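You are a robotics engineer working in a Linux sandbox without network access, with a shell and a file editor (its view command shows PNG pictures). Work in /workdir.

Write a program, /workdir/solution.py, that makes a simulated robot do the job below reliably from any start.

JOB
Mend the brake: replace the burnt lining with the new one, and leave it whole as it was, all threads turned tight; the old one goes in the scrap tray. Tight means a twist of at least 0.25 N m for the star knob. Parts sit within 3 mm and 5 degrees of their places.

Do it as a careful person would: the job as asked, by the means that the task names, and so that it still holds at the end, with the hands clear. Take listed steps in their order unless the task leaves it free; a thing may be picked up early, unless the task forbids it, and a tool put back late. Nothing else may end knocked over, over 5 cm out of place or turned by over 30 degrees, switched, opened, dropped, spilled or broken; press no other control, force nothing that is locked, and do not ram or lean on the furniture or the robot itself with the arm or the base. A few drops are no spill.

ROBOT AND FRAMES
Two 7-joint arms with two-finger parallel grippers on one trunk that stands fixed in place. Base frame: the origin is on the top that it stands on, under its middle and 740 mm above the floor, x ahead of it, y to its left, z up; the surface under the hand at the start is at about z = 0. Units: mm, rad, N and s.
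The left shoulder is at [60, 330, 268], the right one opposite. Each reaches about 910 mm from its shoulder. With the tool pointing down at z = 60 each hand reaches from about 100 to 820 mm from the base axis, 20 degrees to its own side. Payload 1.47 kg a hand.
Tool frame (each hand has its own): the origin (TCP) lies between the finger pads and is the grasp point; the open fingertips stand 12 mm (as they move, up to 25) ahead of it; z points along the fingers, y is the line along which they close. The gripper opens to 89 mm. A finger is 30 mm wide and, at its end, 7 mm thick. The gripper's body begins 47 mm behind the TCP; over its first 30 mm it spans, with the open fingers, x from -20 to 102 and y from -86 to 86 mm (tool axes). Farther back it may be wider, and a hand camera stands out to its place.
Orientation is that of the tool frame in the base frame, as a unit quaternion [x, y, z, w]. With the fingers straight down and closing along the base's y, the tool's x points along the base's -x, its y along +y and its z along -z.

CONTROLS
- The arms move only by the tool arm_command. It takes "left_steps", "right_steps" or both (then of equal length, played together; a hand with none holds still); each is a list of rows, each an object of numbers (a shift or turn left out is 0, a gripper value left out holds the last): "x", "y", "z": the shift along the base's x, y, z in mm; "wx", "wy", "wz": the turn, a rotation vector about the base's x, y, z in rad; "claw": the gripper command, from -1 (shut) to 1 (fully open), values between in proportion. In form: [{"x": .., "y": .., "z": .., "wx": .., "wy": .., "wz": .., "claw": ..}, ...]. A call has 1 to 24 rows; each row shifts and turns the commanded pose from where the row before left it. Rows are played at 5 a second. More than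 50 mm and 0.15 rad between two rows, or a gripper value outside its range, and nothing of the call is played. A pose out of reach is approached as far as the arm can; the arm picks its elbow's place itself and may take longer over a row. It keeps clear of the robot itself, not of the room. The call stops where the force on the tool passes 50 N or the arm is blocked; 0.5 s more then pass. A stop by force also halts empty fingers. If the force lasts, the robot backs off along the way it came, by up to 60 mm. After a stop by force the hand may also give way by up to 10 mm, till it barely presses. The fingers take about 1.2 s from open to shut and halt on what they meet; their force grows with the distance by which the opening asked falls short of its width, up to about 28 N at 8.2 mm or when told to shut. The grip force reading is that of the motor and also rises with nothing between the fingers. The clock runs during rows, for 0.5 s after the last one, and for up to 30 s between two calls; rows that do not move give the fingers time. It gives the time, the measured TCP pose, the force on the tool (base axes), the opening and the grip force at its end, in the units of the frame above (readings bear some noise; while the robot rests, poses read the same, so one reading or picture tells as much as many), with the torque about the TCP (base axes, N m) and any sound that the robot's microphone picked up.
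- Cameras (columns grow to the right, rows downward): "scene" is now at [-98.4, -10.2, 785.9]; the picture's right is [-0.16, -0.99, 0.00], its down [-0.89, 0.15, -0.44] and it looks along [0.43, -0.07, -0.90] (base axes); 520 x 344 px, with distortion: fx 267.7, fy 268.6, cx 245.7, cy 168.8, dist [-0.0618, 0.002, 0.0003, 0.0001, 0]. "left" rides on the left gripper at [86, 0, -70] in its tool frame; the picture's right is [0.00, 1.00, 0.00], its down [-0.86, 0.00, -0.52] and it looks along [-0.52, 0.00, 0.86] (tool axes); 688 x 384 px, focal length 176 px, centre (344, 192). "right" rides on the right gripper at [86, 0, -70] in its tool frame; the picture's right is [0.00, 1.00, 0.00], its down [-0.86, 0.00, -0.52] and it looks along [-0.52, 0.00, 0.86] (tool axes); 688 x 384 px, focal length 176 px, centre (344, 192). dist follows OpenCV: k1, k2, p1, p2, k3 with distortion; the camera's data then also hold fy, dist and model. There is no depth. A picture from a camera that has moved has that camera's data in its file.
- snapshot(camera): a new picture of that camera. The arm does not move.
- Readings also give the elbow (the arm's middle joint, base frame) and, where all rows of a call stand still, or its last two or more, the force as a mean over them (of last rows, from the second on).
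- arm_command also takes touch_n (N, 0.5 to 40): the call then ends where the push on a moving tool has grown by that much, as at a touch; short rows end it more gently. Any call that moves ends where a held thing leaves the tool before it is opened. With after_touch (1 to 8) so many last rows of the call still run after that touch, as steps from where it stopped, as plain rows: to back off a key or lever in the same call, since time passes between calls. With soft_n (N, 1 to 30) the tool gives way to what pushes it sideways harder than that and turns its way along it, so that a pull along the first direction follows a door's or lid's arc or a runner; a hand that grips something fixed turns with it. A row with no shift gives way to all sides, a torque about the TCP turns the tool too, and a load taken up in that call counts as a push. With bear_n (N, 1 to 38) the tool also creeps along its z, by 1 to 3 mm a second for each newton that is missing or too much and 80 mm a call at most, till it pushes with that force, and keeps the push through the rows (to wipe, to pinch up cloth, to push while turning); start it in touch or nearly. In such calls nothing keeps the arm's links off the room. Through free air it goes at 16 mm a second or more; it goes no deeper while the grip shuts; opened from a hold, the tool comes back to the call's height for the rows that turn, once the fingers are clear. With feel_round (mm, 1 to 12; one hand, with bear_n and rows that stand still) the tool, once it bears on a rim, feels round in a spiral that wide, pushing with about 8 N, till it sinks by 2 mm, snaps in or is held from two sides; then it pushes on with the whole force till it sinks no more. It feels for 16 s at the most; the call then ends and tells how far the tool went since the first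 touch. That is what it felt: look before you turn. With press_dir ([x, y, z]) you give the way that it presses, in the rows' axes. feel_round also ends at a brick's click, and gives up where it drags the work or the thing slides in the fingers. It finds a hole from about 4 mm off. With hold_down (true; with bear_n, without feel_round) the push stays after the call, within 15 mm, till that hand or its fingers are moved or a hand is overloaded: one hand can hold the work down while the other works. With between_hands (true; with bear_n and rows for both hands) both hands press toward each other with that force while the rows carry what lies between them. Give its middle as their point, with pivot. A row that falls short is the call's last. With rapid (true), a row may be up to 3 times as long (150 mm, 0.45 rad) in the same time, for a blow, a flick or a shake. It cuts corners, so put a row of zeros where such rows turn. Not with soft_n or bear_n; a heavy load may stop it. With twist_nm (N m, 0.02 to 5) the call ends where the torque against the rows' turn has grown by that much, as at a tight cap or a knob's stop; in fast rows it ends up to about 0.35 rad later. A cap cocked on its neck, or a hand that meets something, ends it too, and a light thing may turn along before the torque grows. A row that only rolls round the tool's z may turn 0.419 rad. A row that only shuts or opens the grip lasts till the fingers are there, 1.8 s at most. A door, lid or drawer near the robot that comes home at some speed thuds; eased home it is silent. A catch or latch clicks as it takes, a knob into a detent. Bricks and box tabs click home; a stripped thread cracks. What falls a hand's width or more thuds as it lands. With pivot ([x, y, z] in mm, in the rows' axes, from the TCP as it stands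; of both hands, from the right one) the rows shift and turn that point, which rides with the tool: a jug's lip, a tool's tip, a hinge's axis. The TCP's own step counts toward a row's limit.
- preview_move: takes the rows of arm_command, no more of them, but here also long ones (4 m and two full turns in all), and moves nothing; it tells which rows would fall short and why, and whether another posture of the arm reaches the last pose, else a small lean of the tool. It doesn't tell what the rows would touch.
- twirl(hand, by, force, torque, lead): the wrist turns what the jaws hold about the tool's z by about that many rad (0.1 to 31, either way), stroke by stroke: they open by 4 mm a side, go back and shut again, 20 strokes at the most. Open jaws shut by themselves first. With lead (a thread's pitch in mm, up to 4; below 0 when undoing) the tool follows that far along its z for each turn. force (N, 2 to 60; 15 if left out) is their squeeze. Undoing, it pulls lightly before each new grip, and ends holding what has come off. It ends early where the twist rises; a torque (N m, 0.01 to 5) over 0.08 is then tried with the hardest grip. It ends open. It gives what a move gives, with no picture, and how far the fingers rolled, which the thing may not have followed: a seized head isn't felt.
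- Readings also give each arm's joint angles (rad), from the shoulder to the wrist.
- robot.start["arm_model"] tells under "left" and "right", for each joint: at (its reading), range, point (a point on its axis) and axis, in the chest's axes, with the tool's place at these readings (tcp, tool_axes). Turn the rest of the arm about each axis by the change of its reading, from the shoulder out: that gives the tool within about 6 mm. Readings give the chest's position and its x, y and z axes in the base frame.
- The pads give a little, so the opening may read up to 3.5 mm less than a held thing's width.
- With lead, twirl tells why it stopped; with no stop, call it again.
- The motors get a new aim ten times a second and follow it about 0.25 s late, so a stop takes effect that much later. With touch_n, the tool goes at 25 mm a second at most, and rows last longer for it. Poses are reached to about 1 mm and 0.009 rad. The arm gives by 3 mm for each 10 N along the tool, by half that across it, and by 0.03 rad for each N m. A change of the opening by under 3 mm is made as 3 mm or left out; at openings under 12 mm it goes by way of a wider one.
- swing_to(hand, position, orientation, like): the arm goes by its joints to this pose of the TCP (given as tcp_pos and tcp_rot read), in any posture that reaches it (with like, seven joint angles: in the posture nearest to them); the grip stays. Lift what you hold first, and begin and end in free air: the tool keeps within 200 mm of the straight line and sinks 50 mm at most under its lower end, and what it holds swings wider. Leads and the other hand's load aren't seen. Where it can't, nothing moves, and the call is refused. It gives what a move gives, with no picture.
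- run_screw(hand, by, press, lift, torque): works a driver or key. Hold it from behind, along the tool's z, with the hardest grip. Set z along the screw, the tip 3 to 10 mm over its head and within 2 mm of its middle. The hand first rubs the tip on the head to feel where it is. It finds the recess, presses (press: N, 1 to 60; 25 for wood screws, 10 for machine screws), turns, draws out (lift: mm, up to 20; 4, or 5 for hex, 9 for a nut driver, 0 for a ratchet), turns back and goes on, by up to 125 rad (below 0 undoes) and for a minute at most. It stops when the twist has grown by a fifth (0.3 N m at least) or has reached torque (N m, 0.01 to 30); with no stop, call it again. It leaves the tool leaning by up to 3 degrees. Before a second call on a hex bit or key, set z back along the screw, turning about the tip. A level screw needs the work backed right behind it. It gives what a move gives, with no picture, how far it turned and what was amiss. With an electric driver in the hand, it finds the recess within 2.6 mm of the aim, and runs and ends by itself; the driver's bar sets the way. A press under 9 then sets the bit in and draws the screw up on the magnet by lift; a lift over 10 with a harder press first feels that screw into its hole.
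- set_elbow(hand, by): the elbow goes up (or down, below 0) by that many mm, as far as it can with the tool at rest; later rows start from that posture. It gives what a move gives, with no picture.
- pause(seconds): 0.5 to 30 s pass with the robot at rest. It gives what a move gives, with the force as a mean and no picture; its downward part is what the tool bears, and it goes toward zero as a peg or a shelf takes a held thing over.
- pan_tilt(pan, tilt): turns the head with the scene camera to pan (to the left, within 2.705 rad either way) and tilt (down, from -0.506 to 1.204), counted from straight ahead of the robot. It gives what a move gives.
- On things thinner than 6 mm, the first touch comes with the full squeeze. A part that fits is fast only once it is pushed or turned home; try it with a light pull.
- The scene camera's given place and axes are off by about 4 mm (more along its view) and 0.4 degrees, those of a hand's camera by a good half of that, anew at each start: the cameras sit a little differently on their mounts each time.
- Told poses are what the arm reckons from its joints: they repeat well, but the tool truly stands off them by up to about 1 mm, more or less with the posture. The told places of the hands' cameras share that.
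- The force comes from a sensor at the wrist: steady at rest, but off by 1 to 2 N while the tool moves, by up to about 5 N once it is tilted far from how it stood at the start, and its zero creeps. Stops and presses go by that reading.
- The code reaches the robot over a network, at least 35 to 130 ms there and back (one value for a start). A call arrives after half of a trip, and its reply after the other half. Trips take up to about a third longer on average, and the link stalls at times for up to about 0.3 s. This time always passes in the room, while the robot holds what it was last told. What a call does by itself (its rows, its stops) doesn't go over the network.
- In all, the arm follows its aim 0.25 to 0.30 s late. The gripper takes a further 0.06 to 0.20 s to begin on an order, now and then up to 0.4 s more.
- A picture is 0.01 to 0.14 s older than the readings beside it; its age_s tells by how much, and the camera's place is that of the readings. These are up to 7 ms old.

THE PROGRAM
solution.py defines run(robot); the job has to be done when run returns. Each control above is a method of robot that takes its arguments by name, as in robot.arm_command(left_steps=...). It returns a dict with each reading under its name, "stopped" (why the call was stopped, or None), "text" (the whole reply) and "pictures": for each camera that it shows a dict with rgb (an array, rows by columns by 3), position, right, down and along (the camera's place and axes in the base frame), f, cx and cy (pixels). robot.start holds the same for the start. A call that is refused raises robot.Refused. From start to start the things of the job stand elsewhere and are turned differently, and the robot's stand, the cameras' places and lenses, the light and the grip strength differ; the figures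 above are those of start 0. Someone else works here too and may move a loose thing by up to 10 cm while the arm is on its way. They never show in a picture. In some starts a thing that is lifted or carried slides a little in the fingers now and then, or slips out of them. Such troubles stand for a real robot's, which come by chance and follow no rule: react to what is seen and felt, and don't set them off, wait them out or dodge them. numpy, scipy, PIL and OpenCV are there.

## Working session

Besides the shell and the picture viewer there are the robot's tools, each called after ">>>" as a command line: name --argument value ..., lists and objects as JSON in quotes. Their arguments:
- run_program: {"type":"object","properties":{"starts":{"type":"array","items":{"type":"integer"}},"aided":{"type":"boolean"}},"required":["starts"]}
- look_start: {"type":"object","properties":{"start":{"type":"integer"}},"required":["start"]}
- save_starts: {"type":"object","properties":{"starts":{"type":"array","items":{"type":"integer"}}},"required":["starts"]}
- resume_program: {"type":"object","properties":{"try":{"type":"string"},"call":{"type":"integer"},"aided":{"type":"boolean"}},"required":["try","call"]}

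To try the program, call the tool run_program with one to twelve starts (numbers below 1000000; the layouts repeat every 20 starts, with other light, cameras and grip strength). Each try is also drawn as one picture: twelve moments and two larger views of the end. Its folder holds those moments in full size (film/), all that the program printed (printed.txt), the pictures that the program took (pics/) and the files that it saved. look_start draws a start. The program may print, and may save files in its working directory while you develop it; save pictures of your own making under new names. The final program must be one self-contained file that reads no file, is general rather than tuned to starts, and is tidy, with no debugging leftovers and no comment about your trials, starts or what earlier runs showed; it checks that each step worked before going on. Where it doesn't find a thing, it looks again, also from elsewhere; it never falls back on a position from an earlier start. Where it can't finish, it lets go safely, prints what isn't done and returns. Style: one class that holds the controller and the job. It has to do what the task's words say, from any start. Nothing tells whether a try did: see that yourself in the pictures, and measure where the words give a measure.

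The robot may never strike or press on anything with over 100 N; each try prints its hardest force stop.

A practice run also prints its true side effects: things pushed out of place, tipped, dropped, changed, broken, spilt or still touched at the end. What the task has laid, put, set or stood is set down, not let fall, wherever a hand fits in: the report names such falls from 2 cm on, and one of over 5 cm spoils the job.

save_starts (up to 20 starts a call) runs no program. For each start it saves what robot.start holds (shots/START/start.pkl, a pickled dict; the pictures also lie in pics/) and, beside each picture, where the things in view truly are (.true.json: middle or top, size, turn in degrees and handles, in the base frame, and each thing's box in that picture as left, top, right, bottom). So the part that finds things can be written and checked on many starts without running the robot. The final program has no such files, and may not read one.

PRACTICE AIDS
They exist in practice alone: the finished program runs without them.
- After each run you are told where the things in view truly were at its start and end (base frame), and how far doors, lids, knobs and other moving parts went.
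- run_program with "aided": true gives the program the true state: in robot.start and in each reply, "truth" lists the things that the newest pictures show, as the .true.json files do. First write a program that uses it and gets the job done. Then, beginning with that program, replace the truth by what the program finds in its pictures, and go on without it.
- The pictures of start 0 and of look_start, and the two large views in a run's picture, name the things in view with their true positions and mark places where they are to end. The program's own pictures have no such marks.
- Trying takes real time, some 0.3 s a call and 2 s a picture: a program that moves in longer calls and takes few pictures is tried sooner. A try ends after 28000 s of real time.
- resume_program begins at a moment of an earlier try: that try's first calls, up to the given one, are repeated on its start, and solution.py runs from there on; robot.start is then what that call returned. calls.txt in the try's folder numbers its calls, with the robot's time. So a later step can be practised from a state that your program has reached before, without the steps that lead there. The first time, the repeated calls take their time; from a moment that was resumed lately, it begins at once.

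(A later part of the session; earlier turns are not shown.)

```bash
cd /workdir && sed -n 1,420p src/f_job.py
```

```text
# ---------------------------------------------------------------- the controller and the job

SHOULDER = np.array([60.0, 330.0])
TRAVEL_HEIGHT = 178.0
OPENING = 14.0
LEANS = (-0.52, 1.0), (-0.35, 0.8)
STROKE = 2 * np.pi * 5 / 7
LEAD = PITCH / (2 * np.pi)
FIRM_TWIST, LEAST_TWIST = 0.55, 0.4
PROBES = (0, 0, 0), (0, 0, 0), (0, 0, 0.045), (0, 0, -0.045), (-1.2, 0, 0), (0, 1, 0), (0, -1, 0), (1.2, 0, 0)
FELL_SHORT = "the arm fell short"
HOME = pointing_down(330, 60, 350)
PLAIN_POSTURE = [0.8, -0.1, 0.0, 1.9, 0.0, 1.5, -2.35]
TABLE = grid(np.arange(20, 640, 3.0), np.arange(-480, 600, 3.0), [0])
LOOKOUTS = [pointing_down(x, y, 270, yaw, 0.54)
            for x, y, yaw in ((330, 60, 0), (370, -130, 0), (380, 260, 0.6), (300, -60, 1.6), (400, 130, 4.4))]


class Mishap(Exception):
    """A step did not work; it may be tried again."""


class Hopeless(Exception):
    """The job cannot be finished."""


def bearing(tool):
    return np.arctan2(tool[1, 3] - SHOULDER[1], tool[0, 3] - SHOULDER[0])


def wrist_angle(tool):
    """About what the left arm's last joint reads with the tool at this pose."""
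    return wrap(yaw_and_lean(tool)[0] - bearing(tool) - np.pi)


def strain(tool):
    """How awkward a pose is for the left arm: the wrist near its stop, or the arm folded up tight."""
    twist, radius = abs(wrist_angle(tool)), norm(tool[:2, 3] - 250 * tool[:2, 2] - SHOULDER)
    return 0.05 * twist ** 2 + 15 * max(0, twist - 2.55) + max(0, 240 - radius) / 20


def line(start, end, step, turn_step, swing=None):
    """Tool poses on the way from start to end; swing is the change of yaw, where not the shortest."""
    (yaw, lean), (end_yaw, end_lean) = yaw_and_lean(start), yaw_and_lean(end)
    swing = wrap(end_yaw - yaw) if swing is None else swing
    shift = end[:3, 3] - start[:3, 3]
    count = int(np.ceil(max(norm(shift) / step, (abs(swing) + norm(end_lean - lean)) / turn_step, 1e-6)))
    return [moved(pointing_down(*start[:3, 3], yaw + share * swing), share * shift, lean + share * (end_lean - lean))
            for share in np.arange(1, count + 1) / count]


def rows_for(start, poses):
    steps = [np.concatenate(difference(pose, before)) for before, pose in zip([start, *poses], poses)]
    return [dict(zip(("x", "y", "z", "wx", "wy", "wz"), step.tolist())) for step in steps]


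class BrakeMender:
    """Takes the brake apart with the left hand, swaps the burnt lining and builds it up again."""

    def __init__(self, robot):
        self.robot, self.reading = robot, robot.start
        self.aim = self.tool
        self.mount = np.eye(4)
        self.berths = np.full(Relief.SHAPE, np.inf)
        self.held = self.grip = self.width = None
        self.choice, self.bad_choices = HOME, []
        self.tight = False
        self.brake, self.tray = brake_base(), scrap_tray()
        self.knob, self.new, self.burnt = star_knob(), lining("new lining", None), None
        self.stack = [lining("lower lining", 40), brake_disc(), lining("upper lining", 64), spring_plate(), self.knob]
        self.things = [self.brake, self.tray, self.new, *self.stack]

    # ------------------------------------------------------------ moving

    def pose_of(self, hand):
        return rigid(self.reading[hand + "_tcp_pos"], Rotation.from_quat(self.reading[hand + "_tcp_rot"]).as_rotvec())

    @property
    def tool(self):
        return self.pose_of("left")

    @property
    def gap(self):
        return self.reading["left_finger_gap"]

    def play(self, poses, gap=None, **options):
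        """Take the tool through the poses, one to a row. Returns why it stopped early, if it did."""
        for first in range(0, len(poses), 24):
            part = poses[first:first + 24]
            rows = rows_for(self.aim, part)
            if gap is not None:
                rows[0]["claw"] = float(2 * gap / FULL_GAP - 1)
            try:
                self.reading = self.robot.arm_command(left_steps=rows, **options)
            except self.robot.Refused as refusal:
                raise Mishap(f"a move was refused: {refusal}") from None
            stopped, before = self.reading["stopped"], self.aim
            shift, turn = difference(self.tool, part[-1])
            if stopped and "row's line" in stopped:
                way = unit(part[-1][:3, 3] - before[:3, 3])
                self.aim = moved(part[-1], way * (way @ shift), turn)
            elif stopped:
                self.aim = self.tool
            elif norm(shift) > 4 or norm(turn) > 0.06:
                self.aim, stopped = self.tool, FELL_SHORT
            else:
                self.aim = moved(part[-1], 0.2 * shift, 0.2 * turn)
            self.watch_grip(stopped)
            if stopped:
                return stopped
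        return None

    def watch_grip(self, stopped):
        part = self.held
        if part:
            part.pose = self.tool @ self.grip
            if self.gap < self.width - 7 or "left the tool" in (stopped or ""):
                part.pose = None
                self.open_jaws()
                raise Mishap(f"the {part.name} slipped out of the fingers")

    def move(self, target, gap=None, step=40.0, **options):
        return self.play(line(self.aim, target, step, 0.14), gap, **options)

    def settle(self, target):
        """Correct what the arm is off from the target that it has just moved to."""
        for _ in range(3):
            shift, turn = difference(self.tool, target)
            if norm(shift) < 1.0 and norm(turn) < 0.02:
                return
            self.aim = self.tool
            self.move(target)
        if norm(self.tool[:3, 3] - target[:3, 3]) > 3:
            raise Mishap("the hand does not get to its place")

    def rise(self, height=TRAVEL_HEIGHT):
        """Go straight up to that height; where the arm cannot, also a little toward its easiest place."""
        top = raised(self.aim, height - self.aim[2, 3])
        if height > self.aim[2, 3] + 2 and self.move(top, step=25) == FELL_SHORT:
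            self.move(moved(top, 30 * unit((HOME - top)[:3, 3] * [1, 1, 0])), step=25)

    def route(self, target, step=40.0, turn_step=0.14):
        """Up to where the hand clears all things, across, and down to target, within the wrist's range."""
        up, over = (raised(pose, max(0, TRAVEL_HEIGHT - pose[2, 3])) for pose in (self.aim, target))
        swing = wrist_angle(over) - self.reading["left_joint angles"][6] + bearing(over) - bearing(up)
        swing += wrap(yaw_and_lean(over)[0] - yaw_and_lean(up)[0] - swing)
        return (line(self.aim, up, step, turn_step) + [up] + line(up, over, step, turn_step, swing)
                + [over] + line(over, target, step, turn_step))

    def travel(self, target, gap=None):
        stopped = self.play(self.route(target), gap)
        if stopped == FELL_SHORT:
            stopped = self.play(self.route(target), gap)
        if stopped:
            raise Mishap(f"the hand was held up on its way: {stopped}")

    def reaches(self, target):
        reply = self.robot.preview_move(left_steps=rows_for(self.aim, self.route(target, 400, 1.0)))
        return "fall short" not in reply["text"]

    def unwind(self):
        """High over the table, swing the arm into its plain posture."""
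        self.rise(HOME[2, 3])
        try:
            self.reading = self.robot.swing_to(hand="left", position=HOME[:3, 3].tolist(), like=PLAIN_POSTURE,
                                               orientation=Rotation.from_matrix(HOME[:3, :3]).as_quat().tolist())
        except self.robot.Refused as refusal:
            print(f"The arm keeps its posture: {refusal}")
        self.aim = self.tool
        self.watch_grip(self.reading["stopped"])

    def feel_down(self, by, step=4.0, force=5.0):
        """Lower the tool until it meets something. Returns whether it did."""
        return bool(self.move(raised(self.aim, -by), step=step, touch_n=force))

    def open_jaws(self):
        self.held = None
        self.play([self.aim], self.width + OPENING)

    def choose(self, options, part):
        """Rise, and pick of the tool poses, each with its cost, the best that has room and is in reach."""
        def drawback(tool):
            offs = [difference(tool, other) for other in self.bad_choices]
            failures = sum(norm(shift) < 20 and norm(turn) < 0.3 for shift, turn in offs)
            berth = relief.berth(apply(tool, points))
            return strain(tool) + failures + max(0, 40 - berth) / 15 + 10 * (berth < 2)

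        self.rise()
        relief, points = Relief(self.berths, self.bodies(part)), hand_points(self.width, self.width + OPENING)
        rooms = [relief.room(apply(tool, points)) for _, tool in options]
        rated = [(cost + drawback(tool) + 4 / room, tool) for (cost, tool), room in zip(options, rooms) if room]
        for _, tool in sorted(rated, key=lambda option: option[0])[:80]:
            if self.reaches(tool):
                self.choice = tool
                return tool
        raise Mishap(f"there is no room for the hand at the {part.name}")

    # ------------------------------------------------------------ seeing

    def look(self):
        data = self.robot.snapshot(camera="left")["pictures"]["left"]
        return Picture(data, self.mount, [(hand_in_view(self.gap), self.tool)])

    def look_from(self, tools):
        self.rise()
        pictures = []
        for tool in tools:
            if self.reaches(tool):
                self.travel(tool, None if self.held else FULL_GAP)
                pictures.append(self.look())
        return pictures

    def views_of(self, place, wrist_angles=(-0.9, 0.9)):
        """Pictures of a place on the table from above, one for each angle of the wrist."""
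        relief, points = Relief(self.berths, []), hand_points(FULL_GAP, FULL_GAP)
        for share in 0, 0.25, 0.5, 1:
            out = place[:2] + share * (LOOKOUTS[0][:2, 3] - place[:2]) - SHOULDER
            spot = SHOULDER + unit(out) * np.clip(norm(out), 270, 640)
            views = [pointing_down(*spot, TRAVEL_HEIGHT, np.arctan2(out[1], out[0]) + np.pi + angle)
                     for angle in wrist_angles]
            if all(relief.berth(apply(view, points)) > 15 for view in views):
                break
        return self.look_from(sorted(views, key=lambda view: abs(wrist_angle(view) - wrist_angle(self.aim))))

    def bodies(self, but=None):
        return [(thing.solids, thing.pose) for thing in self.things if thing is not but and thing.pose is not None]

    def seat_of(self, part, heading=0.0):
        return self.brake.pose @ upright(0, 0, part.seat, heading)

    def on_stud(self, pose):
        return self.brake.pose is not None and norm(pose[:2, 3] - self.brake.pose[:2, 3]) < 14 and pose[2, 3] > 30

    def confirm(self, thing, pictures, guess, turn=np.pi, least=0.5):
        """Take on the pose near guess at which the pictures show the thing, if there is one."""
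        on_stud, others = self.on_stud(guess), self.bodies(thing)
        if on_stud and abs(guess[2, 3] - thing.seat) < 2.5 and tilt_of(guess) < 0.06:
            guess = upright(*guess[:2, 3], thing.seat, yaw_of(guess))
        pose, quality = resting_pose(thing, pictures, guess, level_shifts(1.5 if on_stud else 6), turn, others)
        self.note("confirm", thing, pictures, pose, quality)
        seen = quality > least and all(norm(pose[:3, 3] - other[:3, 3]) > 8 for solids, other in others
                                       if solids is not self.tray.solids)
        if seen:
            thing.pose = pose
        return seen

    def check_delivery(self, part):
        """Make sure that a new picture shows the part where it was put; on the stud, at what height."""
        pictures, guess = [self.look()], part.pose
        if self.on_stud(guess):
            seats = headings(part, self.seat_of(part, yaw_of(guess) - yaw_of(self.brake.pose)), 0.2)
            heights = grid([0], [0], np.arange(0, STUD_TOP + 3 - part.seat, 0.5))
            guess = best_match(part, pictures, seats, heights, self.bodies(part))
        if not self.confirm(part, pictures, guess, 0.2):
            raise Mishap(f"the {part.name} is not where it was put")

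    def still_there(self, thing):
        """Whether a new picture shows the thing where it was."""
        before = thing.pose
        if not self.confirm(thing, [self.look()], before, 0.2, 0.38):
            return False
        shift, turn = difference(thing.pose, before)
        return norm(shift) < 4 and (norm(turn) < 0.25 or not thing.forked)

    def fit_brake(self, pictures, guess, spreads, knob_turn=None):
        """Fit the whole brake and the camera's seat on the hand to pictures. Returns both poses and how well they fit.

        The knob counts only once its heading on the brake is known.
        """
        things = [self.brake, *self.stack]
        seats = [np.eye(4)] + [upright(0, 0, part.seat, (knob_turn or 0) * (part is self.knob)) for part in self.stack]
        bodies = [(thing.solids, guess @ seat) for thing, seat in zip(things, seats)]
        pairs = [(picture, i) for picture in pictures for i in range(len(things) - (knob_turn is None))]
        start = inverse(pictures[0].told) @ pictures[0].pose

        def poses(values):
            return moved(guess, values[6:9], values[9] * UP), start @ rigid(values[:3], values[3:6])

        def layout(values):
            base, mount = poses(values)
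            cameras = [picture.told @ mount for picture, _ in pairs]
            return [(camera, farther(base @ seats[i], camera[:3, 3], values[10 + i]))
                    for camera, (_, i) in zip(cameras, pairs)]

        sights = [(picture, things[i].solids, bodies[:i] + bodies[i + 1:]) for picture, i in pairs]
        slack = [3, 3, 3, 0.006, 0.006, 0.006, 3, 3, 0.05, 0.05] + [0.002] * len(things)
        values, quality = fit_edges(sights, layout, slack, spreads)
        for picture in pictures:
            picture.pose = picture.told @ start
        return *poses(values), quality

    def calibrate(self, guess):
        """Fit the brake's pose and the camera's seat on the hand to close views from all round."""
        pictures = self.look_from([self.over_brake(guess, 148, wrist) for wrist in (-2.4, -1.2, 0, 1.2, 2.4)])
        if len(pictures) < 3:
            return False
        shift, offset = rough_calibration([(self.brake.solids, guess)] + [(part.solids, raised(guess, part.seat))
                                                                        for part in self.stack], pictures)
        for picture in pictures:
            picture.pose = picture.told @ rigid(offset)
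        guess, mount, _ = self.fit_brake(pictures, moved(guess, shift), (4, 3, 2, 1.5, 1))
        for picture in pictures:
            picture.pose = picture.told @ mount
        knob = best_match(self.knob, pictures, headings(self.knob, raised(guess, self.knob.seat), step=0.03),
                          grid([0], [0], span(3, 0.5)), [])
        base, mount, quality = self.fit_brake(pictures, guess, (1.5, 1, 0.8, 0.8), yaw_of(knob) - yaw_of(guess))
        self.note("calibrate", self.brake, pictures, base, quality)
        if quality > 0.5:
            self.mount, self.brake.pose = mount, base
            for part in self.stack:
                part.pose = self.seat_of(part, (yaw_of(knob) - yaw_of(guess)) * (part is self.knob))
            self.tell_burnt(pictures)
        return quality > 0.5

    def find_brake(self):
        """Look over the table until the brake is found. Returns the pictures."""
        pictures, half_turn = [], upright(PLATE_MIDDLE * 2, 0, 0, np.pi)
        for lookouts in LOOKOUTS[:3], LOOKOUTS[3:]:
            pictures += self.look_from(lookouts)
            guesses = likely_poses(self.brake, pictures, self.brake.stances, TABLE, Relief(self.berths, []), 3)
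            fits = [self.fit_brake(pictures, guess @ twin, (4, 3, 2, 1.5, 1, 0.8))
                    for guess in guesses for twin in (np.eye(4), half_turn)]
            for pose, _, quality in sorted(fits, key=lambda fit: -fit[2]):
                self.note("sighting", self.brake, pictures, pose, quality)
                if quality > 0.45 and self.calibrate(pose):
                    return pictures
        raise Hopeless("the brake is nowhere to be seen")

    def tell_burnt(self, pictures):
        """Of the linings on the brake, the burnt one is the one whose side looks less red."""
        def redness(part):
            rim = circle(part.width / 2)
            side = apply(part.pose, np.c_[rim, np.full(len(rim), part.height / 2)])
            return np.median(np.concatenate([
                picture.sample(picture.tints, picture.project(side[picture.sees(side, self.bodies())]))[:, 0]
                for picture in pictures]))

        self.note(f"redness {[redness(part) for part in self.stack if part.forked]}", self.brake, [], None, 0)
        self.burnt = min((part for part in self.stack if part.forked), key=redness)
        self.burnt.name, self.burnt.colour, self.new.seat = "burnt lining", BLACK, self.burnt.seat

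    def spot(self, thing, pictures, places, count, least):
        """Poses at those places at which the pictures show the thing at least so well, the clearest first."""
        places = places[self.berths[tuple(Relief.cells(places).T)] > 0]
        places = places[np.linalg.norm(places[:, :2] - SHOULDER, axis=1) > 95]
        if not pictures or not len(places):
            return []
        others = self.bodies(thing)
        found = sightings(thing, pictures, places, Relief(self.berths, others), others, count)
        for pose, quality in found[:5]:
            self.note("sighting", thing, pictures, pose, quality)
        return [pose for pose, quality in found if quality > least]

    def inspect(self, thing, place):
        """Look closely at a place. Returns whether the thing was found there."""
        pictures = self.views_of(place)
        poses = self.spot(thing, pictures, place + level_shifts(30 if thing.is_part else 9, 3), 1, 0.52)
        return bool(poses) and self.confirm(thing, pictures, poses[0])

    def find_on_stud(self, part):
        """Look at the brake from three sides. Returns whether the part was found on its stud."""
        pictures = self.views_of(self.brake.pose[:3, 3], (-1.6, 0, 1.6))
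        if not pictures:
            return False
        return self.confirm(part, pictures, caught_pose(part, pictures, self.seat_of(part), self.bodies(part)))

    def search(self, thing, pictures):
        """Find a thing in the given pictures, or else in new ones from the lookouts."""
        thing.pose, inspected = None, []
        for lookouts, least in ([], 0.45), (LOOKOUTS[:3], 0.3), (LOOKOUTS[3:], 0.3):
            pictures = self.look_from(lookouts) or pictures
            for pose in self.spot(thing, pictures, TABLE, 4, least)[:8]:
                place = pose[:3, 3] * [1, 1, 0]
                if all(norm(place - other) > 20 for other in inspected):
                    if self.inspect(thing, place):
                        return
                    inspected.append(place)
        raise Hopeless(f"the {thing.name} is nowhere to be seen")

    def take_stock(self, part):
        """Look again at the part in work and at all that lies near the hand, and find what is not where it was."""
        here = self.tool[:3, 3]
        pictures = self.views_of(here)

        def gone(thing):
            if thing is not part and (self.on_stud(thing.pose) or norm(thing.pose[:2, 3] - here[:2]) > 150):
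                return False
            face, others = apply(thing.pose, thing.face), self.bodies(thing)
            clear = [picture for picture in pictures if thing is part or picture.sees(face, others).mean() > 0.8]
            return bool(clear) and not self.confirm(thing, clear, thing.pose, least=0.45)

        missing = [thing for thing in self.things[1:] if thing is not self.held
                   and (thing.pose is None or (thing is part and tilt_of(thing.pose) > 0.1) or gone(thing))]
        for thing in missing:
            thing.pose = None
        for thing in missing:
            by_brake = thing is part and norm(here[:2] - self.brake.pose[:2, 3]) < 120
            if not (by_brake and self.find_on_stud(thing)):
                self.search(thing, pictures)

    def survey(self):
        """Find the things of the job, and mark as clutter all else that is not bare table."""
        pictures = self.find_brake()
        for picture in pictures:
            picture.pose = picture.told @ self.mount
        self.search(self.tray, pictures)
        self.search(self.new, pictures)
        places = Relief.places()
        bare = np.any([picture.coloured(WOOD, places) for picture in pictures], axis=0)
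        for thing in self.things:
            bare |= np.linalg.norm(places - thing.pose[:3, 3], axis=1) < thing.width / 2 + 25
        bare |= np.linalg.norm(places[:, :2] - SHOULDER, axis=1) < 150
        clutter = cv2.morphologyEx((~bare).reshape(Relief.SHAPE).astype(np.uint8), cv2.MORPH_OPEN, np.ones((9, 9)))
        clutter = cv2.morphologyEx(clutter, cv2.MORPH_CLOSE, cv2.getStructuringElement(cv2.MORPH_ELLIPSE, (61, 61)))
        outside, inside = (ndimage.distance_transform_edt(mask, Relief.CELL) for mask in (1 - clutter, clutter))
        self.berths = outside - inside

    def gauge(self, part, picture):
```

```bash
cd /workdir && sed -n 420,831p src/f_job.py
```

```text
    def gauge(self, part, picture):
        """Measure how the held part sits in the fingers: about as it was taken, unless it clearly turned or slid."""
        axes, others = self.tool[:3, :3], self.bodies(part)
        shifts = grid(span(3, 0.5), span(1, 0.5), [0]) @ axes.T * [1, 1, 0]
        turned = best_match(part, [picture], headings(part, part.pose, 0.18, 0.03), shifts, others)
        tipped = [moved(pose, turn=tilt * axes[:, 1]) for pose in (part.pose, turned) for tilt in span(0.48, 0.08)]
        slid = best_match(part, [picture], tipped, grid(span(7, 1), [0], span(9, 1)) @ axes.T, others)
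        firm, loose = (1, 1, 0.02, 0.001, 0.001, 0.3), (1, 0.5, 3, 0.005, 0.1, 0.1)
        fits = [(doubt, *fitted(part, [picture], guess, slack, others, axes))
                for doubt, guess, slack in ((0, part.pose, firm), (0.02, turned, firm), (0.12, slid, loose))]
        doubt, pose, quality = max(fits, key=lambda fit: fit[2] - fit[0])
        self.note("gauge" if doubt < 0.1 else "SLID", part, [picture], pose, quality)
        if quality > 0.4:
            part.pose, self.grip = pose, inverse(self.tool) @ pose

    # ------------------------------------------------------------ taking and setting down

    def pinch(self, spot, pitch):
        """The tool pose at that pitch whose fingers shut along the spot's y, reaching down to just above the spot."""
        beyond = min(15 * np.cos(pitch), 3.3 / max(np.tan(abs(pitch)), 0.01))
        side = np.sign(pitch) or 1
        return spot @ pointing_down(beyond * side, 0, 1.8, 0, pitch) @ rigid((15 * side, 0, -fingertip(self.width)))

    def grips(self, part, offset, twists, goal=None):
        """Tool poses, each with its cost, that take the part at that offset toward its fork, in any of the twists."""
        options = []
        for pitch in (0, 0.35, -0.35, 0.52, -0.52, 0.65, 0.8):
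            for twist in twists:
                grip = self.pinch(upright(offset, 0, part.band[0], twist), pitch)
                cost = (pitch != 0) * (2 + 3 * abs(pitch))
                if part.period > 1:
                    cost += 0.4 * abs(np.sin(2 * twist))
                if part.forked and goal is not None:
                    cost += 0.4 * (np.cos(twist) > 0) + (pitch == 0) * min(strain(goal @ grip), 2)
                options.append((cost, part.pose @ grip))
        return options

    def righting_grips(self, part):
        """Tool poses, each with its cost, that take a toppled part so that leaning the hand rights it."""
        x, y, z = apply(part.pose, np.mean(part.band) * UP)
        tilt, way = tilt_of(part.pose), np.arctan2(part.pose[1, 2], part.pose[0, 2])
        sides = [(yaw, 1) for yaw in span(np.pi, 0.2)] if tilt > 2.9 else [(way + np.pi, 1), (way, -1)]
        return [(4 * max(0, tilt + sense * pitch - abs(LEANS[0][sense > 0]) - 0.7) + abs(pitch),
                 self.pinch(upright(x, y, max(z - 9, 0), yaw), pitch))
                for yaw, sense in sides for pitch in (0, -0.3, -0.52, 0.35, 0.52, 0.8)]

    def best_grip(self, part, goal):
        """The tool pose that takes the part across its rim or, with no room for that, across its fork."""
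        if tilt_of(part.pose) > 0.9:
            return self.choose(self.righting_grips(part), part)
        twists = [twist for twist in np.radians(np.arange(0, 360, 7.5)) if not part.forked or abs(np.sin(twist)) < 0.52]
        try:
            return self.choose(self.grips(part, 0, twists, goal), part)
        except Mishap:
            if not part.forked or self.on_stud(part.pose):
                raise
        self.width = FORK_WIDTH
        return self.choose(self.grips(part, FORK_MIDDLE, (0, np.pi)), part)

    def reach_for(self, part, tool):
        """Bring the open fingers round the part, looking once more on the way."""
        expected = part.pose
        self.travel(raised(tool, 50), self.width + OPENING)
        if not self.still_there(part):
            raise Mishap(f"the {part.name} is not where it was")
        shift, turn = difference(part.pose, expected)
        turn = turn * UP * (part.forked and not self.on_stud(expected))
        tool = moved(expected, shift * [1, 1, 0], turn) @ inverse(expected) @ tool
        self.move(raised(tool, 50))
        if self.feel_down(50) and self.tool[2, 3] > tool[2, 3] + 2:
            self.move(raised(tool, 50))
            raise Mishap(f"the fingers met something on the way to the {part.name}")

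    def shut_on(self, part):
        self.play([self.aim], 0.0)
        if not -4 < self.gap - self.width < 2:
            self.let_go()
            raise Mishap(f"the fingers missed the {part.name}")
        self.held, self.grip = part, inverse(self.tool) @ part.pose

    def let_go(self):
        self.open_jaws()
        self.move(raised(self.aim, 50))

    def lift(self, part):
        """Draw the held part off the stud, or just off the table."""
        before = self.aim
        height = STUD_TOP + 8 - apply(part.pose, part.rim)[:, 2].min() if self.on_stud(part.pose) else 15
        if self.move(raised(before, height), step=5, touch_n=15) not in (None, FELL_SHORT):
            self.feel_down(self.aim[2, 3] - before[2, 3])
            self.let_go()
            part.pose = None
            raise Mishap(f"the {part.name} sticks")

    def take(self, part, goal=None):
        """Pick a part up, if possible in a way that suits its goal."""
        self.width = part.width
        if abs(self.reading["left_joint angles"][2]) > 1.3:
            self.unwind()
        if part is self.knob and self.on_stud(part.pose):
            self.unscrew()
        else:
            self.reach_for(part, self.best_grip(part, goal))
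            self.shut_on(part)
        self.lift(part)

    def hold_at(self, pose):
        """The tool pose that puts the held part at pose."""
        return pose @ inverse(self.grip)

    def set_down(self, part, pose):
        """Lower the held part from just above until it stands at pose, and let go."""
        self.move(self.hold_at(raised(pose, 25)))
        self.feel_down(20) or self.feel_down(12, step=1.5, force=3)
        self.note("down", part, [], part.pose, 0)
        if part.pose[2, 3] > pose[2, 3] + 7:
            raise Mishap(f"something lies where the {part.name} was to go")
        self.let_go()
        part.pose = moved(pose, (part.pose[:3, 3] - pose[:3, 3]) * [1, 1, 0])

    def free_places(self, part):
        """Some free places on the table, each with a cost that is lowest near the brake and with room all round."""
        free = (Relief(self.berths, self.bodies(part)).heights == 0).astype(np.uint8)
        places, room = Relief.places(), Relief.CELL * cv2.distanceTransform(free, cv2.DIST_L2, 5).ravel()
        reach = np.linalg.norm(places[:, :2] - SHOULDER, axis=1)
        cost = np.linalg.norm(places - self.brake.pose[:3, 3], axis=1) + 8 * np.maximum(0, 74 - room)
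        cost += 8 * np.maximum(0, np.abs(reach - 410) - 140) + 4 * np.maximum(0, 200 - places[:, 0])
        cost += 2 * np.maximum(0, 125 - self.berths.ravel())
        for _ in range(5):
            place = places[cost.argmin()]
            yield cost.min() / 40, place
            cost[np.linalg.norm(places - place, axis=1) < 50] = np.inf

    def table_options(self):
        """Tool poses, each with its cost, that set the held part on the table as upright as the hand can lean."""
        part, pitch = self.held, wrap(np.arctan2(self.grip[0, 2], -self.grip[2, 2]) - 0.7) + 0.7
        hand, options = hand_points(self.width, self.width + OPENING), []
        for tilt in {pitch - np.clip(pitch, *leans) for leans in LEANS}:
            attitude = rigid(turn=-tilt * self.grip[1, :3])
            lowest = min(apply(attitude, part.rim)[:, 2].min(), apply(self.hold_at(attitude), hand)[:, 2].min() - 1.2)
            hold = self.hold_at(raised(attitude, -lowest))
            options += [(cost + 0.2 * abs(turn) + 8 * abs(tilt), upright(*place, yaw_of(part.pose) + turn) @ hold)
                        for cost, place in self.free_places(part) for turn in span(np.pi, np.pi / 8)]
        return options

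    def tray_options(self):
        """Tool poses, each with its cost, that set the held lining in the middle of the tray."""
        centred = upright(-11.5, 0, 4)
        return [(0, self.hold_at(self.tray.pose @ upright(0, 0, 0, turn) @ centred)) for turn in span(np.pi, np.pi / 8)]

    def hover(self, part, options, height):
        """Carry the held part to that height over the best of the options. Returns the pose that it is to have there.

        If it then sits askew in the fingers, so that the hand would have to lean otherwise, the choice is made anew.
        """
        for _ in range(2):
            tool = self.choose(options(), part)
            pose = tool @ self.grip
            self.travel(raised(tool, height))
            self.gauge(part, self.look())
            if norm(difference(self.hold_at(pose), tool)[1][:2]) < 0.15:
                break
        return pose

    def park(self, part):
        self.set_down(part, self.hover(part, self.table_options, 45))

    def scrap(self, part):
        for _ in range(3):
            pose = self.hover(part, self.tray_options, 65)
            if self.still_there(self.tray):
                return self.set_down(part, pose)
            self.search(self.tray, self.views_of(self.tray.pose[:3, 3]))
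        raise Mishap("the scrap tray does not stay in one place")

    # ------------------------------------------------------------ building up

    def align(self, part, goal, tries=3):
        """Bring the held part to goal, given in the brake's frame, by the sight of both."""
        picture = self.look()
        self.gauge(part, picture)
        base, quality = fitted(self.brake, [picture], self.brake.pose, (0.3, 0.3, 0.05, 1e-4, 1e-4, 0.001),
                               self.bodies(self.brake))
        self.note("base", self.brake, [picture], base, quality)
        target = base @ goal
        if part.period < 1:
            target = target @ upright(0, 0, 0, yaw_of(part.pose) - yaw_of(target))
        for _ in range(tries):
            shift, turn = difference(target, part.pose)
            if norm(shift[:2]) < 0.4 and abs(shift[2]) < 1.5 and norm(turn[:2]) < 0.015 and abs(turn[2]) < 0.01:
                break
            self.move(target @ inverse(part.pose) @ self.aim)
        self.note("aligned", part, [], part.pose, 0)

    def over_stud(self, part, turns):
        """Carry the held part to just above the stud, turned so that the hand has room down at the seat.

        Returns the part's heading on the brake.
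        """
        tools = [self.hold_at(self.seat_of(part, turn)) for turn in turns]
        tool = self.choose([(0, raised(tool, max(3, STUD_TOP - 40 - tool[2, 3]))) for tool in tools], part)
        goal = upright(0, 0, STUD_TOP + 6, yaw_of(inverse(self.brake.pose) @ tool @ self.grip))
        self.travel(self.hold_at(raised(self.brake.pose @ goal, 8)))
        self.align(part, goal)
        return yaw_of(goal)

    def thread_on(self, part):
        """Slide the held part down the stud to its seat, and let go."""
        heading = self.over_stud(part, np.arange(0, 6.28, part.period or 0.5))
        entry = SHAFT_TOP + 4 if part.seat < SHAFT_TOP else STUD_TOP + 4
        self.feel_down(part.pose[2, 3] - entry)
        for attempt, (x, y, turn) in enumerate(PROBES):
            if attempt or part.seat < SHAFT_TOP:
                self.align(part, upright(x - 0.4 * part.forked, y, entry, heading + turn * (0.5 if part.forked else 1)))
            left = min(part.pose[2, 3] - part.seat + 2, self.tool[2, 3] - (STUD_TOP - 44))
            self.feel_down(left, step=2, force=6)
            self.note("down", part, [], part.pose, 0)
            if part.pose[2, 3] < part.seat + 2.5 or self.tool[2, 3] < STUD_TOP - 42:
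                return self.let_go()
            self.move(raised(self.aim, entry - part.pose[2, 3]), step=4)
        self.lift(part)
        raise Mishap(f"the {part.name} does not go down to its seat")

    # ------------------------------------------------------------ the knob

    @staticmethod
    def over_brake(brake, height, wrist):
        """The tool pose in line with the stud of a brake at that pose, with the wrist at that angle."""
        return pointing_down(*brake[:2, 3], height, bearing(brake) + np.pi + wrist)

    def knob_grip(self, wrist):
        """The tool pose that takes the knob on the stud with the wrist at that angle."""
        height = self.knob.pose[2, 3] + self.knob.band[0] + fingertip(self.knob.width)
        return self.over_brake(self.brake.pose, height, wrist)

    def turn_knob(self, angle, step, **options):
        """Turn the held knob about its axis, following its thread. Returns why it stopped early, if it did."""
        axis = upright(*(self.aim @ self.grip)[:2, 3])
        square = norm(axis[:2, 3] - self.aim[:2, 3]) < 2.5 and tilt_of(self.aim) > np.pi - 0.1
        count = int(np.ceil(abs(angle) / (step if square else min(step, 0.14))))
        return self.play([axis @ upright(0, 0, turn * LEAD, turn) @ inverse(axis) @ self.aim
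                          for turn in angle * np.arange(1, count + 1) / count], **options)

    def regrip_knob(self, wrist, height):
        """Let go of the knob, now at that height, roll the wrist back to that angle and take the knob again."""
        knob = self.knob
        knob.pose = upright(*self.brake.pose[:2, 3], np.clip(height, knob.seat, STUD_TOP), yaw_of(knob.pose))
        self.open_jaws()
        if tilt_of(self.aim) < np.pi - 0.05:
            self.move(raised(self.aim, 50))
            raise Mishap("the star knob sat askew in the fingers")
        self.play(line(self.aim, moved(self.aim, turn=(wrist - wrist_angle(self.aim)) * UP), 40, 0.38,
                       wrist - wrist_angle(self.aim)))
        self.settle(self.knob_grip(wrist))
        self.shut_on(knob)

    def pulls_off(self):
        """Whether the held knob follows a light pull; if not, the hand is back where it was."""
        before = self.aim
        if not self.move(raised(before, 6), step=1, touch_n=5):
            return True
        self.move(before)
        return False

    def unscrew(self):
        self.tight = False
        self.reach_for(self.knob, self.choose([(0, self.knob_grip(-STROKE / 2))], self.knob))
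        self.shut_on(self.knob)
        for height in self.knob.pose[2, 3] + LEAD * STROKE * np.arange(1, 15):
            self.turn_knob(STROKE, 0.38)
            if self.pulls_off():
                return
            self.regrip_knob(-STROKE / 2, height)
        raise Hopeless("the star knob does not come off")

    def tighten(self):
        """Turn the held knob on in small steps until it is tight. Returns whether it got so.

        The grip shudders under a twist, so the second highest reading counts.
        """
        twists = [0.0, 0.0]
        while len(twists) < 34 and sorted(twists)[-2] < FIRM_TWIST:
            self.turn_knob(-0.04, 0.04)
            twists.append(self.reading["left_wrist_torque"][2])
        self.note(f"twists {twists}", self.knob, [], None, 0)
        return sorted(twists)[-2] > LEAST_TWIST

    def screw_on(self, knob):
        self.over_stud(knob, [yaw_of(self.knob_grip(STROKE / 2) @ self.grip) - yaw_of(self.brake.pose)])
        self.feel_down(14, step=1, force=4)
        self.note("on stud", knob, [], knob.pose, 0)
        height = STUD_TOP - 2
        for _ in range(14):
            wrist = wrist_angle(self.aim)
            stiff = self.turn_knob(-STROKE / 2 - wrist, 0.25, twist_nm=0.1)
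            height -= LEAD * (wrist - wrist_angle(self.aim))
            self.note(f"stroke {height:.1f}", knob, [], knob.pose, 0)
            self.regrip_knob(STROKE / 2, height)
            if stiff and self.tighten():
                self.tight = True
                return self.let_go()
        self.let_go()
        raise Mishap("the star knob does not get tight")

    # ------------------------------------------------------------ the job

    def note(self, *things):
        pass

    def is_parked(self, part):
        return part.pose[2, 3] < 3 and tilt_of(part.pose) < 0.1

    def is_scrapped(self, part):
        points = apply(inverse(self.tray.pose) @ part.pose, [[0, 0, 0], [45, 0, 0]])
        return np.abs(points[:, :2]).max() < 62 and points[:, 2].max() < 8

    def is_seated(self, part):
        shift, turn = difference(part.pose, self.seat_of(part))
        return norm(shift) < 3 and (not part.forked or norm(turn) < 0.2)

    def is_tight(self, part):
        return self.tight and self.is_seated(part)

    def recover(self, part):
        """After a mishap, free the hand and see where everything is."""
        for _ in range(4):
            try:
                self.take_stock(part)
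                if not self.held:
                    return
                self.park(part)
            except Mishap as mishap:
                print(f"Trying again: {mishap}.")
                self.unwind()
        raise Hopeless(f"the {part.name} is out of hand")

    def bring(self, part, deliver, arrived):
        """Take a part and deliver it, starting afresh after a mishap, until it is seen to have arrived."""
        goal = self.seat_of(part) if deliver in (self.thread_on, self.screw_on) else None
        for _ in range(8):
            try:
                self.take(part, goal)
                if goal is not None and (tilt_of(self.grip) < 2.9 or self.width != part.width):
                    self.park(part)
                else:
                    deliver(part)
                self.check_delivery(part)
            except Mishap as mishap:
                print(f"Trying again: {mishap}.")
                self.bad_choices.append(self.choice)
                self.recover(part)
            if arrived(part):
                return
        raise Hopeless(f"the {part.name} could not be put in its place")

    def clear_right_hand(self):
        start = self.pose_of("right")
        rows = rows_for(start, line(start, pointing_down(260, -540, 380), 40, 0.14))
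        self.reading = self.robot.arm_command(right_steps=rows)

    def steps(self):
        """The job as a list of (what to do, part, how to deliver it, how to tell that it has arrived)."""
        above = [part for part in self.stack if part.seat > self.burnt.seat]
        threaded = [self.new, *above[:-1]]
        return [*((f"take off the {part.name}", part, self.park, self.is_parked) for part in reversed(above)),
                ("put the burnt lining in the scrap tray", self.burnt, self.scrap, self.is_scrapped),
                *((f"put on the {part.name}", part, self.thread_on, self.is_seated) for part in threaded),
                ("screw the star knob on tight", self.knob, self.screw_on, self.is_tight)]

    def get_ready(self):
        self.clear_right_hand()
        for _ in range(3):
            try:
                self.unwind()
                return self.survey()
            except Mishap as mishap:
                print(f"Trying again: {mishap}.")
        raise Hopeless("the table could not be looked over")

    def withdraw(self):
        """Set down what the hand may still hold, and take the hand clear."""
        if self.held and self.on_stud(self.held.pose):
            self.let_go()
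        if self.held:
            try:
                self.park(self.held)
            except Mishap:
                if self.held:
                    self.feel_down(self.held.pose[2, 3] + 5)
                    self.let_go()
        self.rise(HOME[2, 3])

    def mend(self):
        undone = ["replace the burnt lining"]
        try:
            self.get_ready()
            steps = self.steps()
            undone = [step[0] for step in steps]
            for _, *step in steps:
                self.bring(*step)
                del undone[0]
            print("The brake is mended.")
        except (Hopeless, Mishap, self.robot.Refused) as trouble:
            print(f"Giving up: {trouble}. Not done: {'; '.join(undone)}.")
        try:
            self.withdraw()
        except Mishap as mishap:
            print(f"The hand could not be taken clear: {mishap}.")


def run(robot):
    BrakeMender(robot).mend()
```

```bash
cd /workdir && cat tmp/tumble_eval.py; cat build.sh; cat dev.py; cat dev2.py; cat tmp/mkresume.py
```

```text
exec(open('/workdir/tmp/off.py').read())
cases = pickle.load(open('/workdir/tmp/tumbled.pkl', 'rb'))
st201 = pickle.load(open('/workdir/runs/068_start201/p014.pkl', 'rb'))
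for ns in (229, 234), (352, 355), (363, 366), (410, 413), (428, 431), (434, 438):
    cases.append((ns[0], ns[1], dict(name='star knob', centre=[313, -93, 22], tilt=90)))
class R: start = dict(left_tcp_pos=[0, 0, 0], left_tcp_rot=[0, 1, 0, 0])
rng = np.random.default_rng(int(sys.argv[1]) if len(sys.argv) > 1 else 0)
part = int(sys.argv[2]) if len(sys.argv) > 2 else None
good, out, times, ims = 0, [], [], []
for k, (fa, fb, t) in enumerate(cases):
    jitter = rng.uniform(-6, 6, 2)
    if part is not None and k % 2 != part: continue
    d = BrakeMender(R)
    d.stack[0].name, d.stack[0].colour = 'burnt lining', BLACK
    if isinstance(fa, int):
        poses = st201['poses']; pics = [raw('067_start201', n, st201['mount']) for n in (fa, fb)]; label = f'201/{fa}'
    else:
        ds = [pickle.load(open(f, 'rb')) for f in (fa, fb)]; poses = ds[1]['poses']; label = fa[14:-4]
        pics = [Picture(x['pic'], x['mount'], [(hand_in_view(x['gap']), x['tool'])]) for x in ds]
        for p in pics: p.index = k
    for x in d.things: x.pose = poses.get(x.name, poses.get('lower lining'))
    thing = [x for x in d.things if x.name.endswith(t['name'])][0]; thing.pose = None
    t0 = time.process_time()
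    d.views_of = lambda place: pics
    log = []
    d.note = lambda what, th, p, pose, q: log.append((what, pose, q))
    ok = d.inspect(thing, np.r_[np.array(t['centre'][:2]) + jitter, 0])
    times.append(time.process_time() - t0)
    what, pose, q = log[-1] if ok else log[0] if log else ('none', np.eye(4), 0)
    err = abs(np.degrees(tilt_of(pose)) - t['tilt'])
    right = ok and err < 10 and q > 0.62
    good += right; out.append(q)
    if not right:
        print(k, label, t['name'], t['centre'], t['tilt'], '->', ok, show(pose), round(q, 2))
        ims += [crop(p, thing, pose, d.bodies(thing)) for p in pics]
print('right', good, 'of', len(out), 'q pct', np.percentile(out, [5, 25, 50, 75]), 'time', np.mean(times), max(times))
if ims: sheet(ims[:36], f'/workdir/tmp/o{part or 0}.png')
#!/bin/bash
cd /workdir; cat src/[a-z]_*.py > solution.py
for f in "$@"; do cat $f >> solution.py; done
python3 -c "import ast;ast.parse(open('solution.py').read())" && wc -l solution.py


# ================================================================ development only
import pickle, traceback, time
np.set_printoptions(suppress=True, precision=2, linewidth=200)
TRUE = {"upper lining": "lining", "lower lining": "lining", "new lining": "lining"}

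def true_pose(truth, thing, near):
    c = [t for t in truth or [] if t['name'] == TRUE.get(thing.name, thing.name) and 'centre' in t]
    if not c: return None
    t = min(c, key=lambda t: norm(np.array(t['centre']) - near))
    a = np.radians(t['yaw'] + 90)
    xy = np.array(t['centre'][:2]) - 11.5 * thing.forked * np.array([np.cos(a), np.sin(a)])
    return upright(*xy, np.mean(t['foot_top_z']) - t['size'][2] / 2, a), t['tilt']

LOG = open('log.txt', 'w')
_print = print
def print(*a, **k):
    _print(*a, **k)
    if 'file' not in k: _print(*a, file=LOG, flush=True)

class Dev(BrakeMender):
    count = 0
    truth = None
    SAVE = True
    def look(self):
        reply = self.robot.snapshot(camera="left")
        self.truth = reply.get('truth')
        p = Picture(reply["pictures"]["left"], self.mount, [(hand_in_view(self.gap), self.tool)])
        Dev.count += 1
        p.index = Dev.count
        if self.SAVE:
            pickle.dump(dict(pic=reply["pictures"]["left"], truth=self.truth, mount=self.mount, gap=self.gap, tool=self.tool,
                             held=self.held and self.held.name, grip=self.grip, clock=self.reading['clock'], poses={t.name: t.pose for t in self.things}), open(f'p{Dev.count:03d}.pkl', 'wb'))
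        return p
    def log(self, *a):
        print(f"{self.reading['clock']:6.1f}", *a, file=LOG, flush=True)
    def note(self, what, thing, pictures, pose, quality):
        if what == 'sighting' and quality < 0.35: return
        text = f"  {what} {thing.name} {[p.index for p in pictures]} q={quality:.2f} s={100 * getattr(fitted, 'size', 0):.1f}"
        if pose is not None:
            text += f" {np.round(pose[:3, 3], 1)} yaw {np.degrees(yaw_of(pose)):.1f} tilt {np.degrees(tilt_of(pose)):.1f}"
            t = true_pose(self.truth if pictures else self.reading.get('truth'), thing, pose[:3, 3])
            if t: text += f" | err {np.round(pose[:3, 3] - t[0][:3, 3], 1)} {np.degrees(wrap(yaw_of(pose) - yaw_of(t[0]), thing.period or 1e-9)):.1f} tilt {t[1]}"
        if not pictures and pose is not None:
            text += f" F {self.reading['left_wrist_force']} T {self.reading['left_wrist_torque']}"
        self.log(text)
    def play(self, poses, gap=None, **options):
        stopped = super().play(poses, gap, **options)
        if stopped: self.log('    stop:', stopped[11:18] + stopped[30:60], self.tool[:3, 3], 'F', self.reading['left_wrist_force'], 'T', self.reading['left_wrist_torque'])
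        if 'sound' in self.reading['text']: self.log('    SOUND', [l for l in self.reading['text'].split('\n') if 'sound' in l])
        return stopped
    def choose(self, options, part):
        tool = super().choose(options, part)
        yaw, lean = yaw_and_lean(tool)
        self.log(f"  choose {part.name} {tool[:3, 3]} yaw {np.degrees(yaw):.0f} lean {np.degrees(norm(lean)):.0f} wrist {wrist_angle(tool):.2f} j {np.round(self.reading['left_joint angles'][:3], 1)}")
        return tool

def traced(name):
    def method(self, *a, **k):
        self.log(name.upper(), *[x.name for x in a if isinstance(x, Thing)])
        return getattr(BrakeMender, name)(self, *a, **k)
    return method
for name in ('search', 'find_on_stud', 'take', 'park', 'scrap', 'thread_on', 'screw_on', 'unwind', 'take_stock'):
    if hasattr(BrakeMender, name): setattr(Dev, name, traced(name))

def run(robot):
    d = Dev(robot); t0 = time.process_time()
    try:
        d.mend()
    except Exception:
        print(traceback.format_exc())
    cv2.imwrite('clutter.png', (Relief(d.berths, d.bodies()).widened[0] * 2).clip(0, 255).astype(np.uint8)[::-1, ::-1])
    print('mount', d.mount[:3, 3], np.degrees(turn_of(d.mount)), 'pictures', Dev.count, 'cpu', round(time.process_time() - t0))


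# ---- drop harness
def run(robot):
    d = Dev(robot); t0 = time.process_time()
    rng = np.random.default_rng(int(abs(robot.start['left_tcp_pos'][0] * 1000 + robot.start['pictures']['left']['rgb'].sum())) % 10000)
    try:
        d.get_ready()
        spring = d.stack[3]
        for part in (d.knob, spring):
            d.bring(part, d.park, d.is_parked)
        for k in range(NDROPS):
            part = (d.knob, spring)[k % 2]
            try:
                d.take(part)
                here = d.tool
                goal = d.brake.pose[:3, 3] + rng.normal(0, 15, 3) * [1, 1, 0]
                target = moved(here, np.r_[goal[:2] - here[:2, 3], 178 - here[2, 3]])
                if PITCHED:
                    target = pointing_down(*here[:2, 3], 130, bearing(here) + np.pi, rng.uniform(*PITCHED))
                    d.travel(target)
                    d.held = None
                    d.play([d.aim], d.width + OPENING)
                else:
                    poses = d.route(target)
                    rows = rows_for(d.aim, poses)
                    at = rng.integers(1, len(rows))
                    rows[at]['claw'] = float(2 * (d.width + 3) / FULL_GAP - 1)
                    d.reading = robot.arm_command(left_steps=rows); d.aim = d.tool
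                d.held = part.pose = None
                d.reading = robot.pause(seconds=1)
                d.look()
                t = [t for t in d.truth if t['name'] == part.name]
                print('DROP', part.name, d.tool[:3, 3], [(x.get('centre'), x.get('tilt')) for x in t])
                d.recover(part)
                print('  found', part.pose[:3, 3], round(np.degrees(tilt_of(part.pose))))
                if not d.is_parked(part):
                    d.bring(part, d.park, d.is_parked)
                    t = [t for t in d.truth if t['name'] == part.name]
                    print('  righted', part.pose[:3, 3], [(x.get('centre'), x.get('tilt')) for x in t])
            except Mishap as m:
                print('MISHAP', m); d.recover(part)
    except Exception:
        print(traceback.format_exc()[-600:])
    np.save('clutter.npy', d.berths < 0)
    print('pictures', Dev.count, 'cpu', round(time.process_time() - t0))
NDROPS = 6
PITCHED = None
import sys,pickle,numpy as np,base64,zlib
run,i,body=sys.argv[1],int(sys.argv[2]),sys.argv[3]
d=pickle.load(open(f'/workdir/runs/{run}/p{i:03d}.pkl','rb'))
cl=np.load(f'/workdir/runs/{run}/clutter.npy')>0
L=lambda a: None if a is None else np.round(a,5).tolist()
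print(f'''

def run(robot):
    import base64, zlib
    d = Dev(robot)
    d.mount = np.array({L(d['mount'])})
    d.burnt = d.stack[0]; d.burnt.name, d.burnt.colour, d.new.seat = "burnt lining", BLACK, 40
    poses = {({n:L(T) for n,T in d['poses'].items()})}
    for t in d.things:
        t.pose = None if poses[t.name] is None else np.array(poses[t.name])
    c = np.frombuffer(zlib.decompress(base64.b64decode({base64.b64encode(zlib.compress(cl.astype(np.uint8).tobytes()))!r})), np.uint8).reshape(Relief.SHAPE)
    d.berths = ndimage.distance_transform_edt(1 - c, 2) - ndimage.distance_transform_edt(c, 2)
    part = d.{body}; d.width = part.width
    try:
        d.recover(part)
        if not d.is_parked(part): d.bring(part, d.park, d.is_parked)
        print('parked', part.pose[:3, 3])
    except Exception:
        print(traceback.format_exc()[-400:])
''')
```

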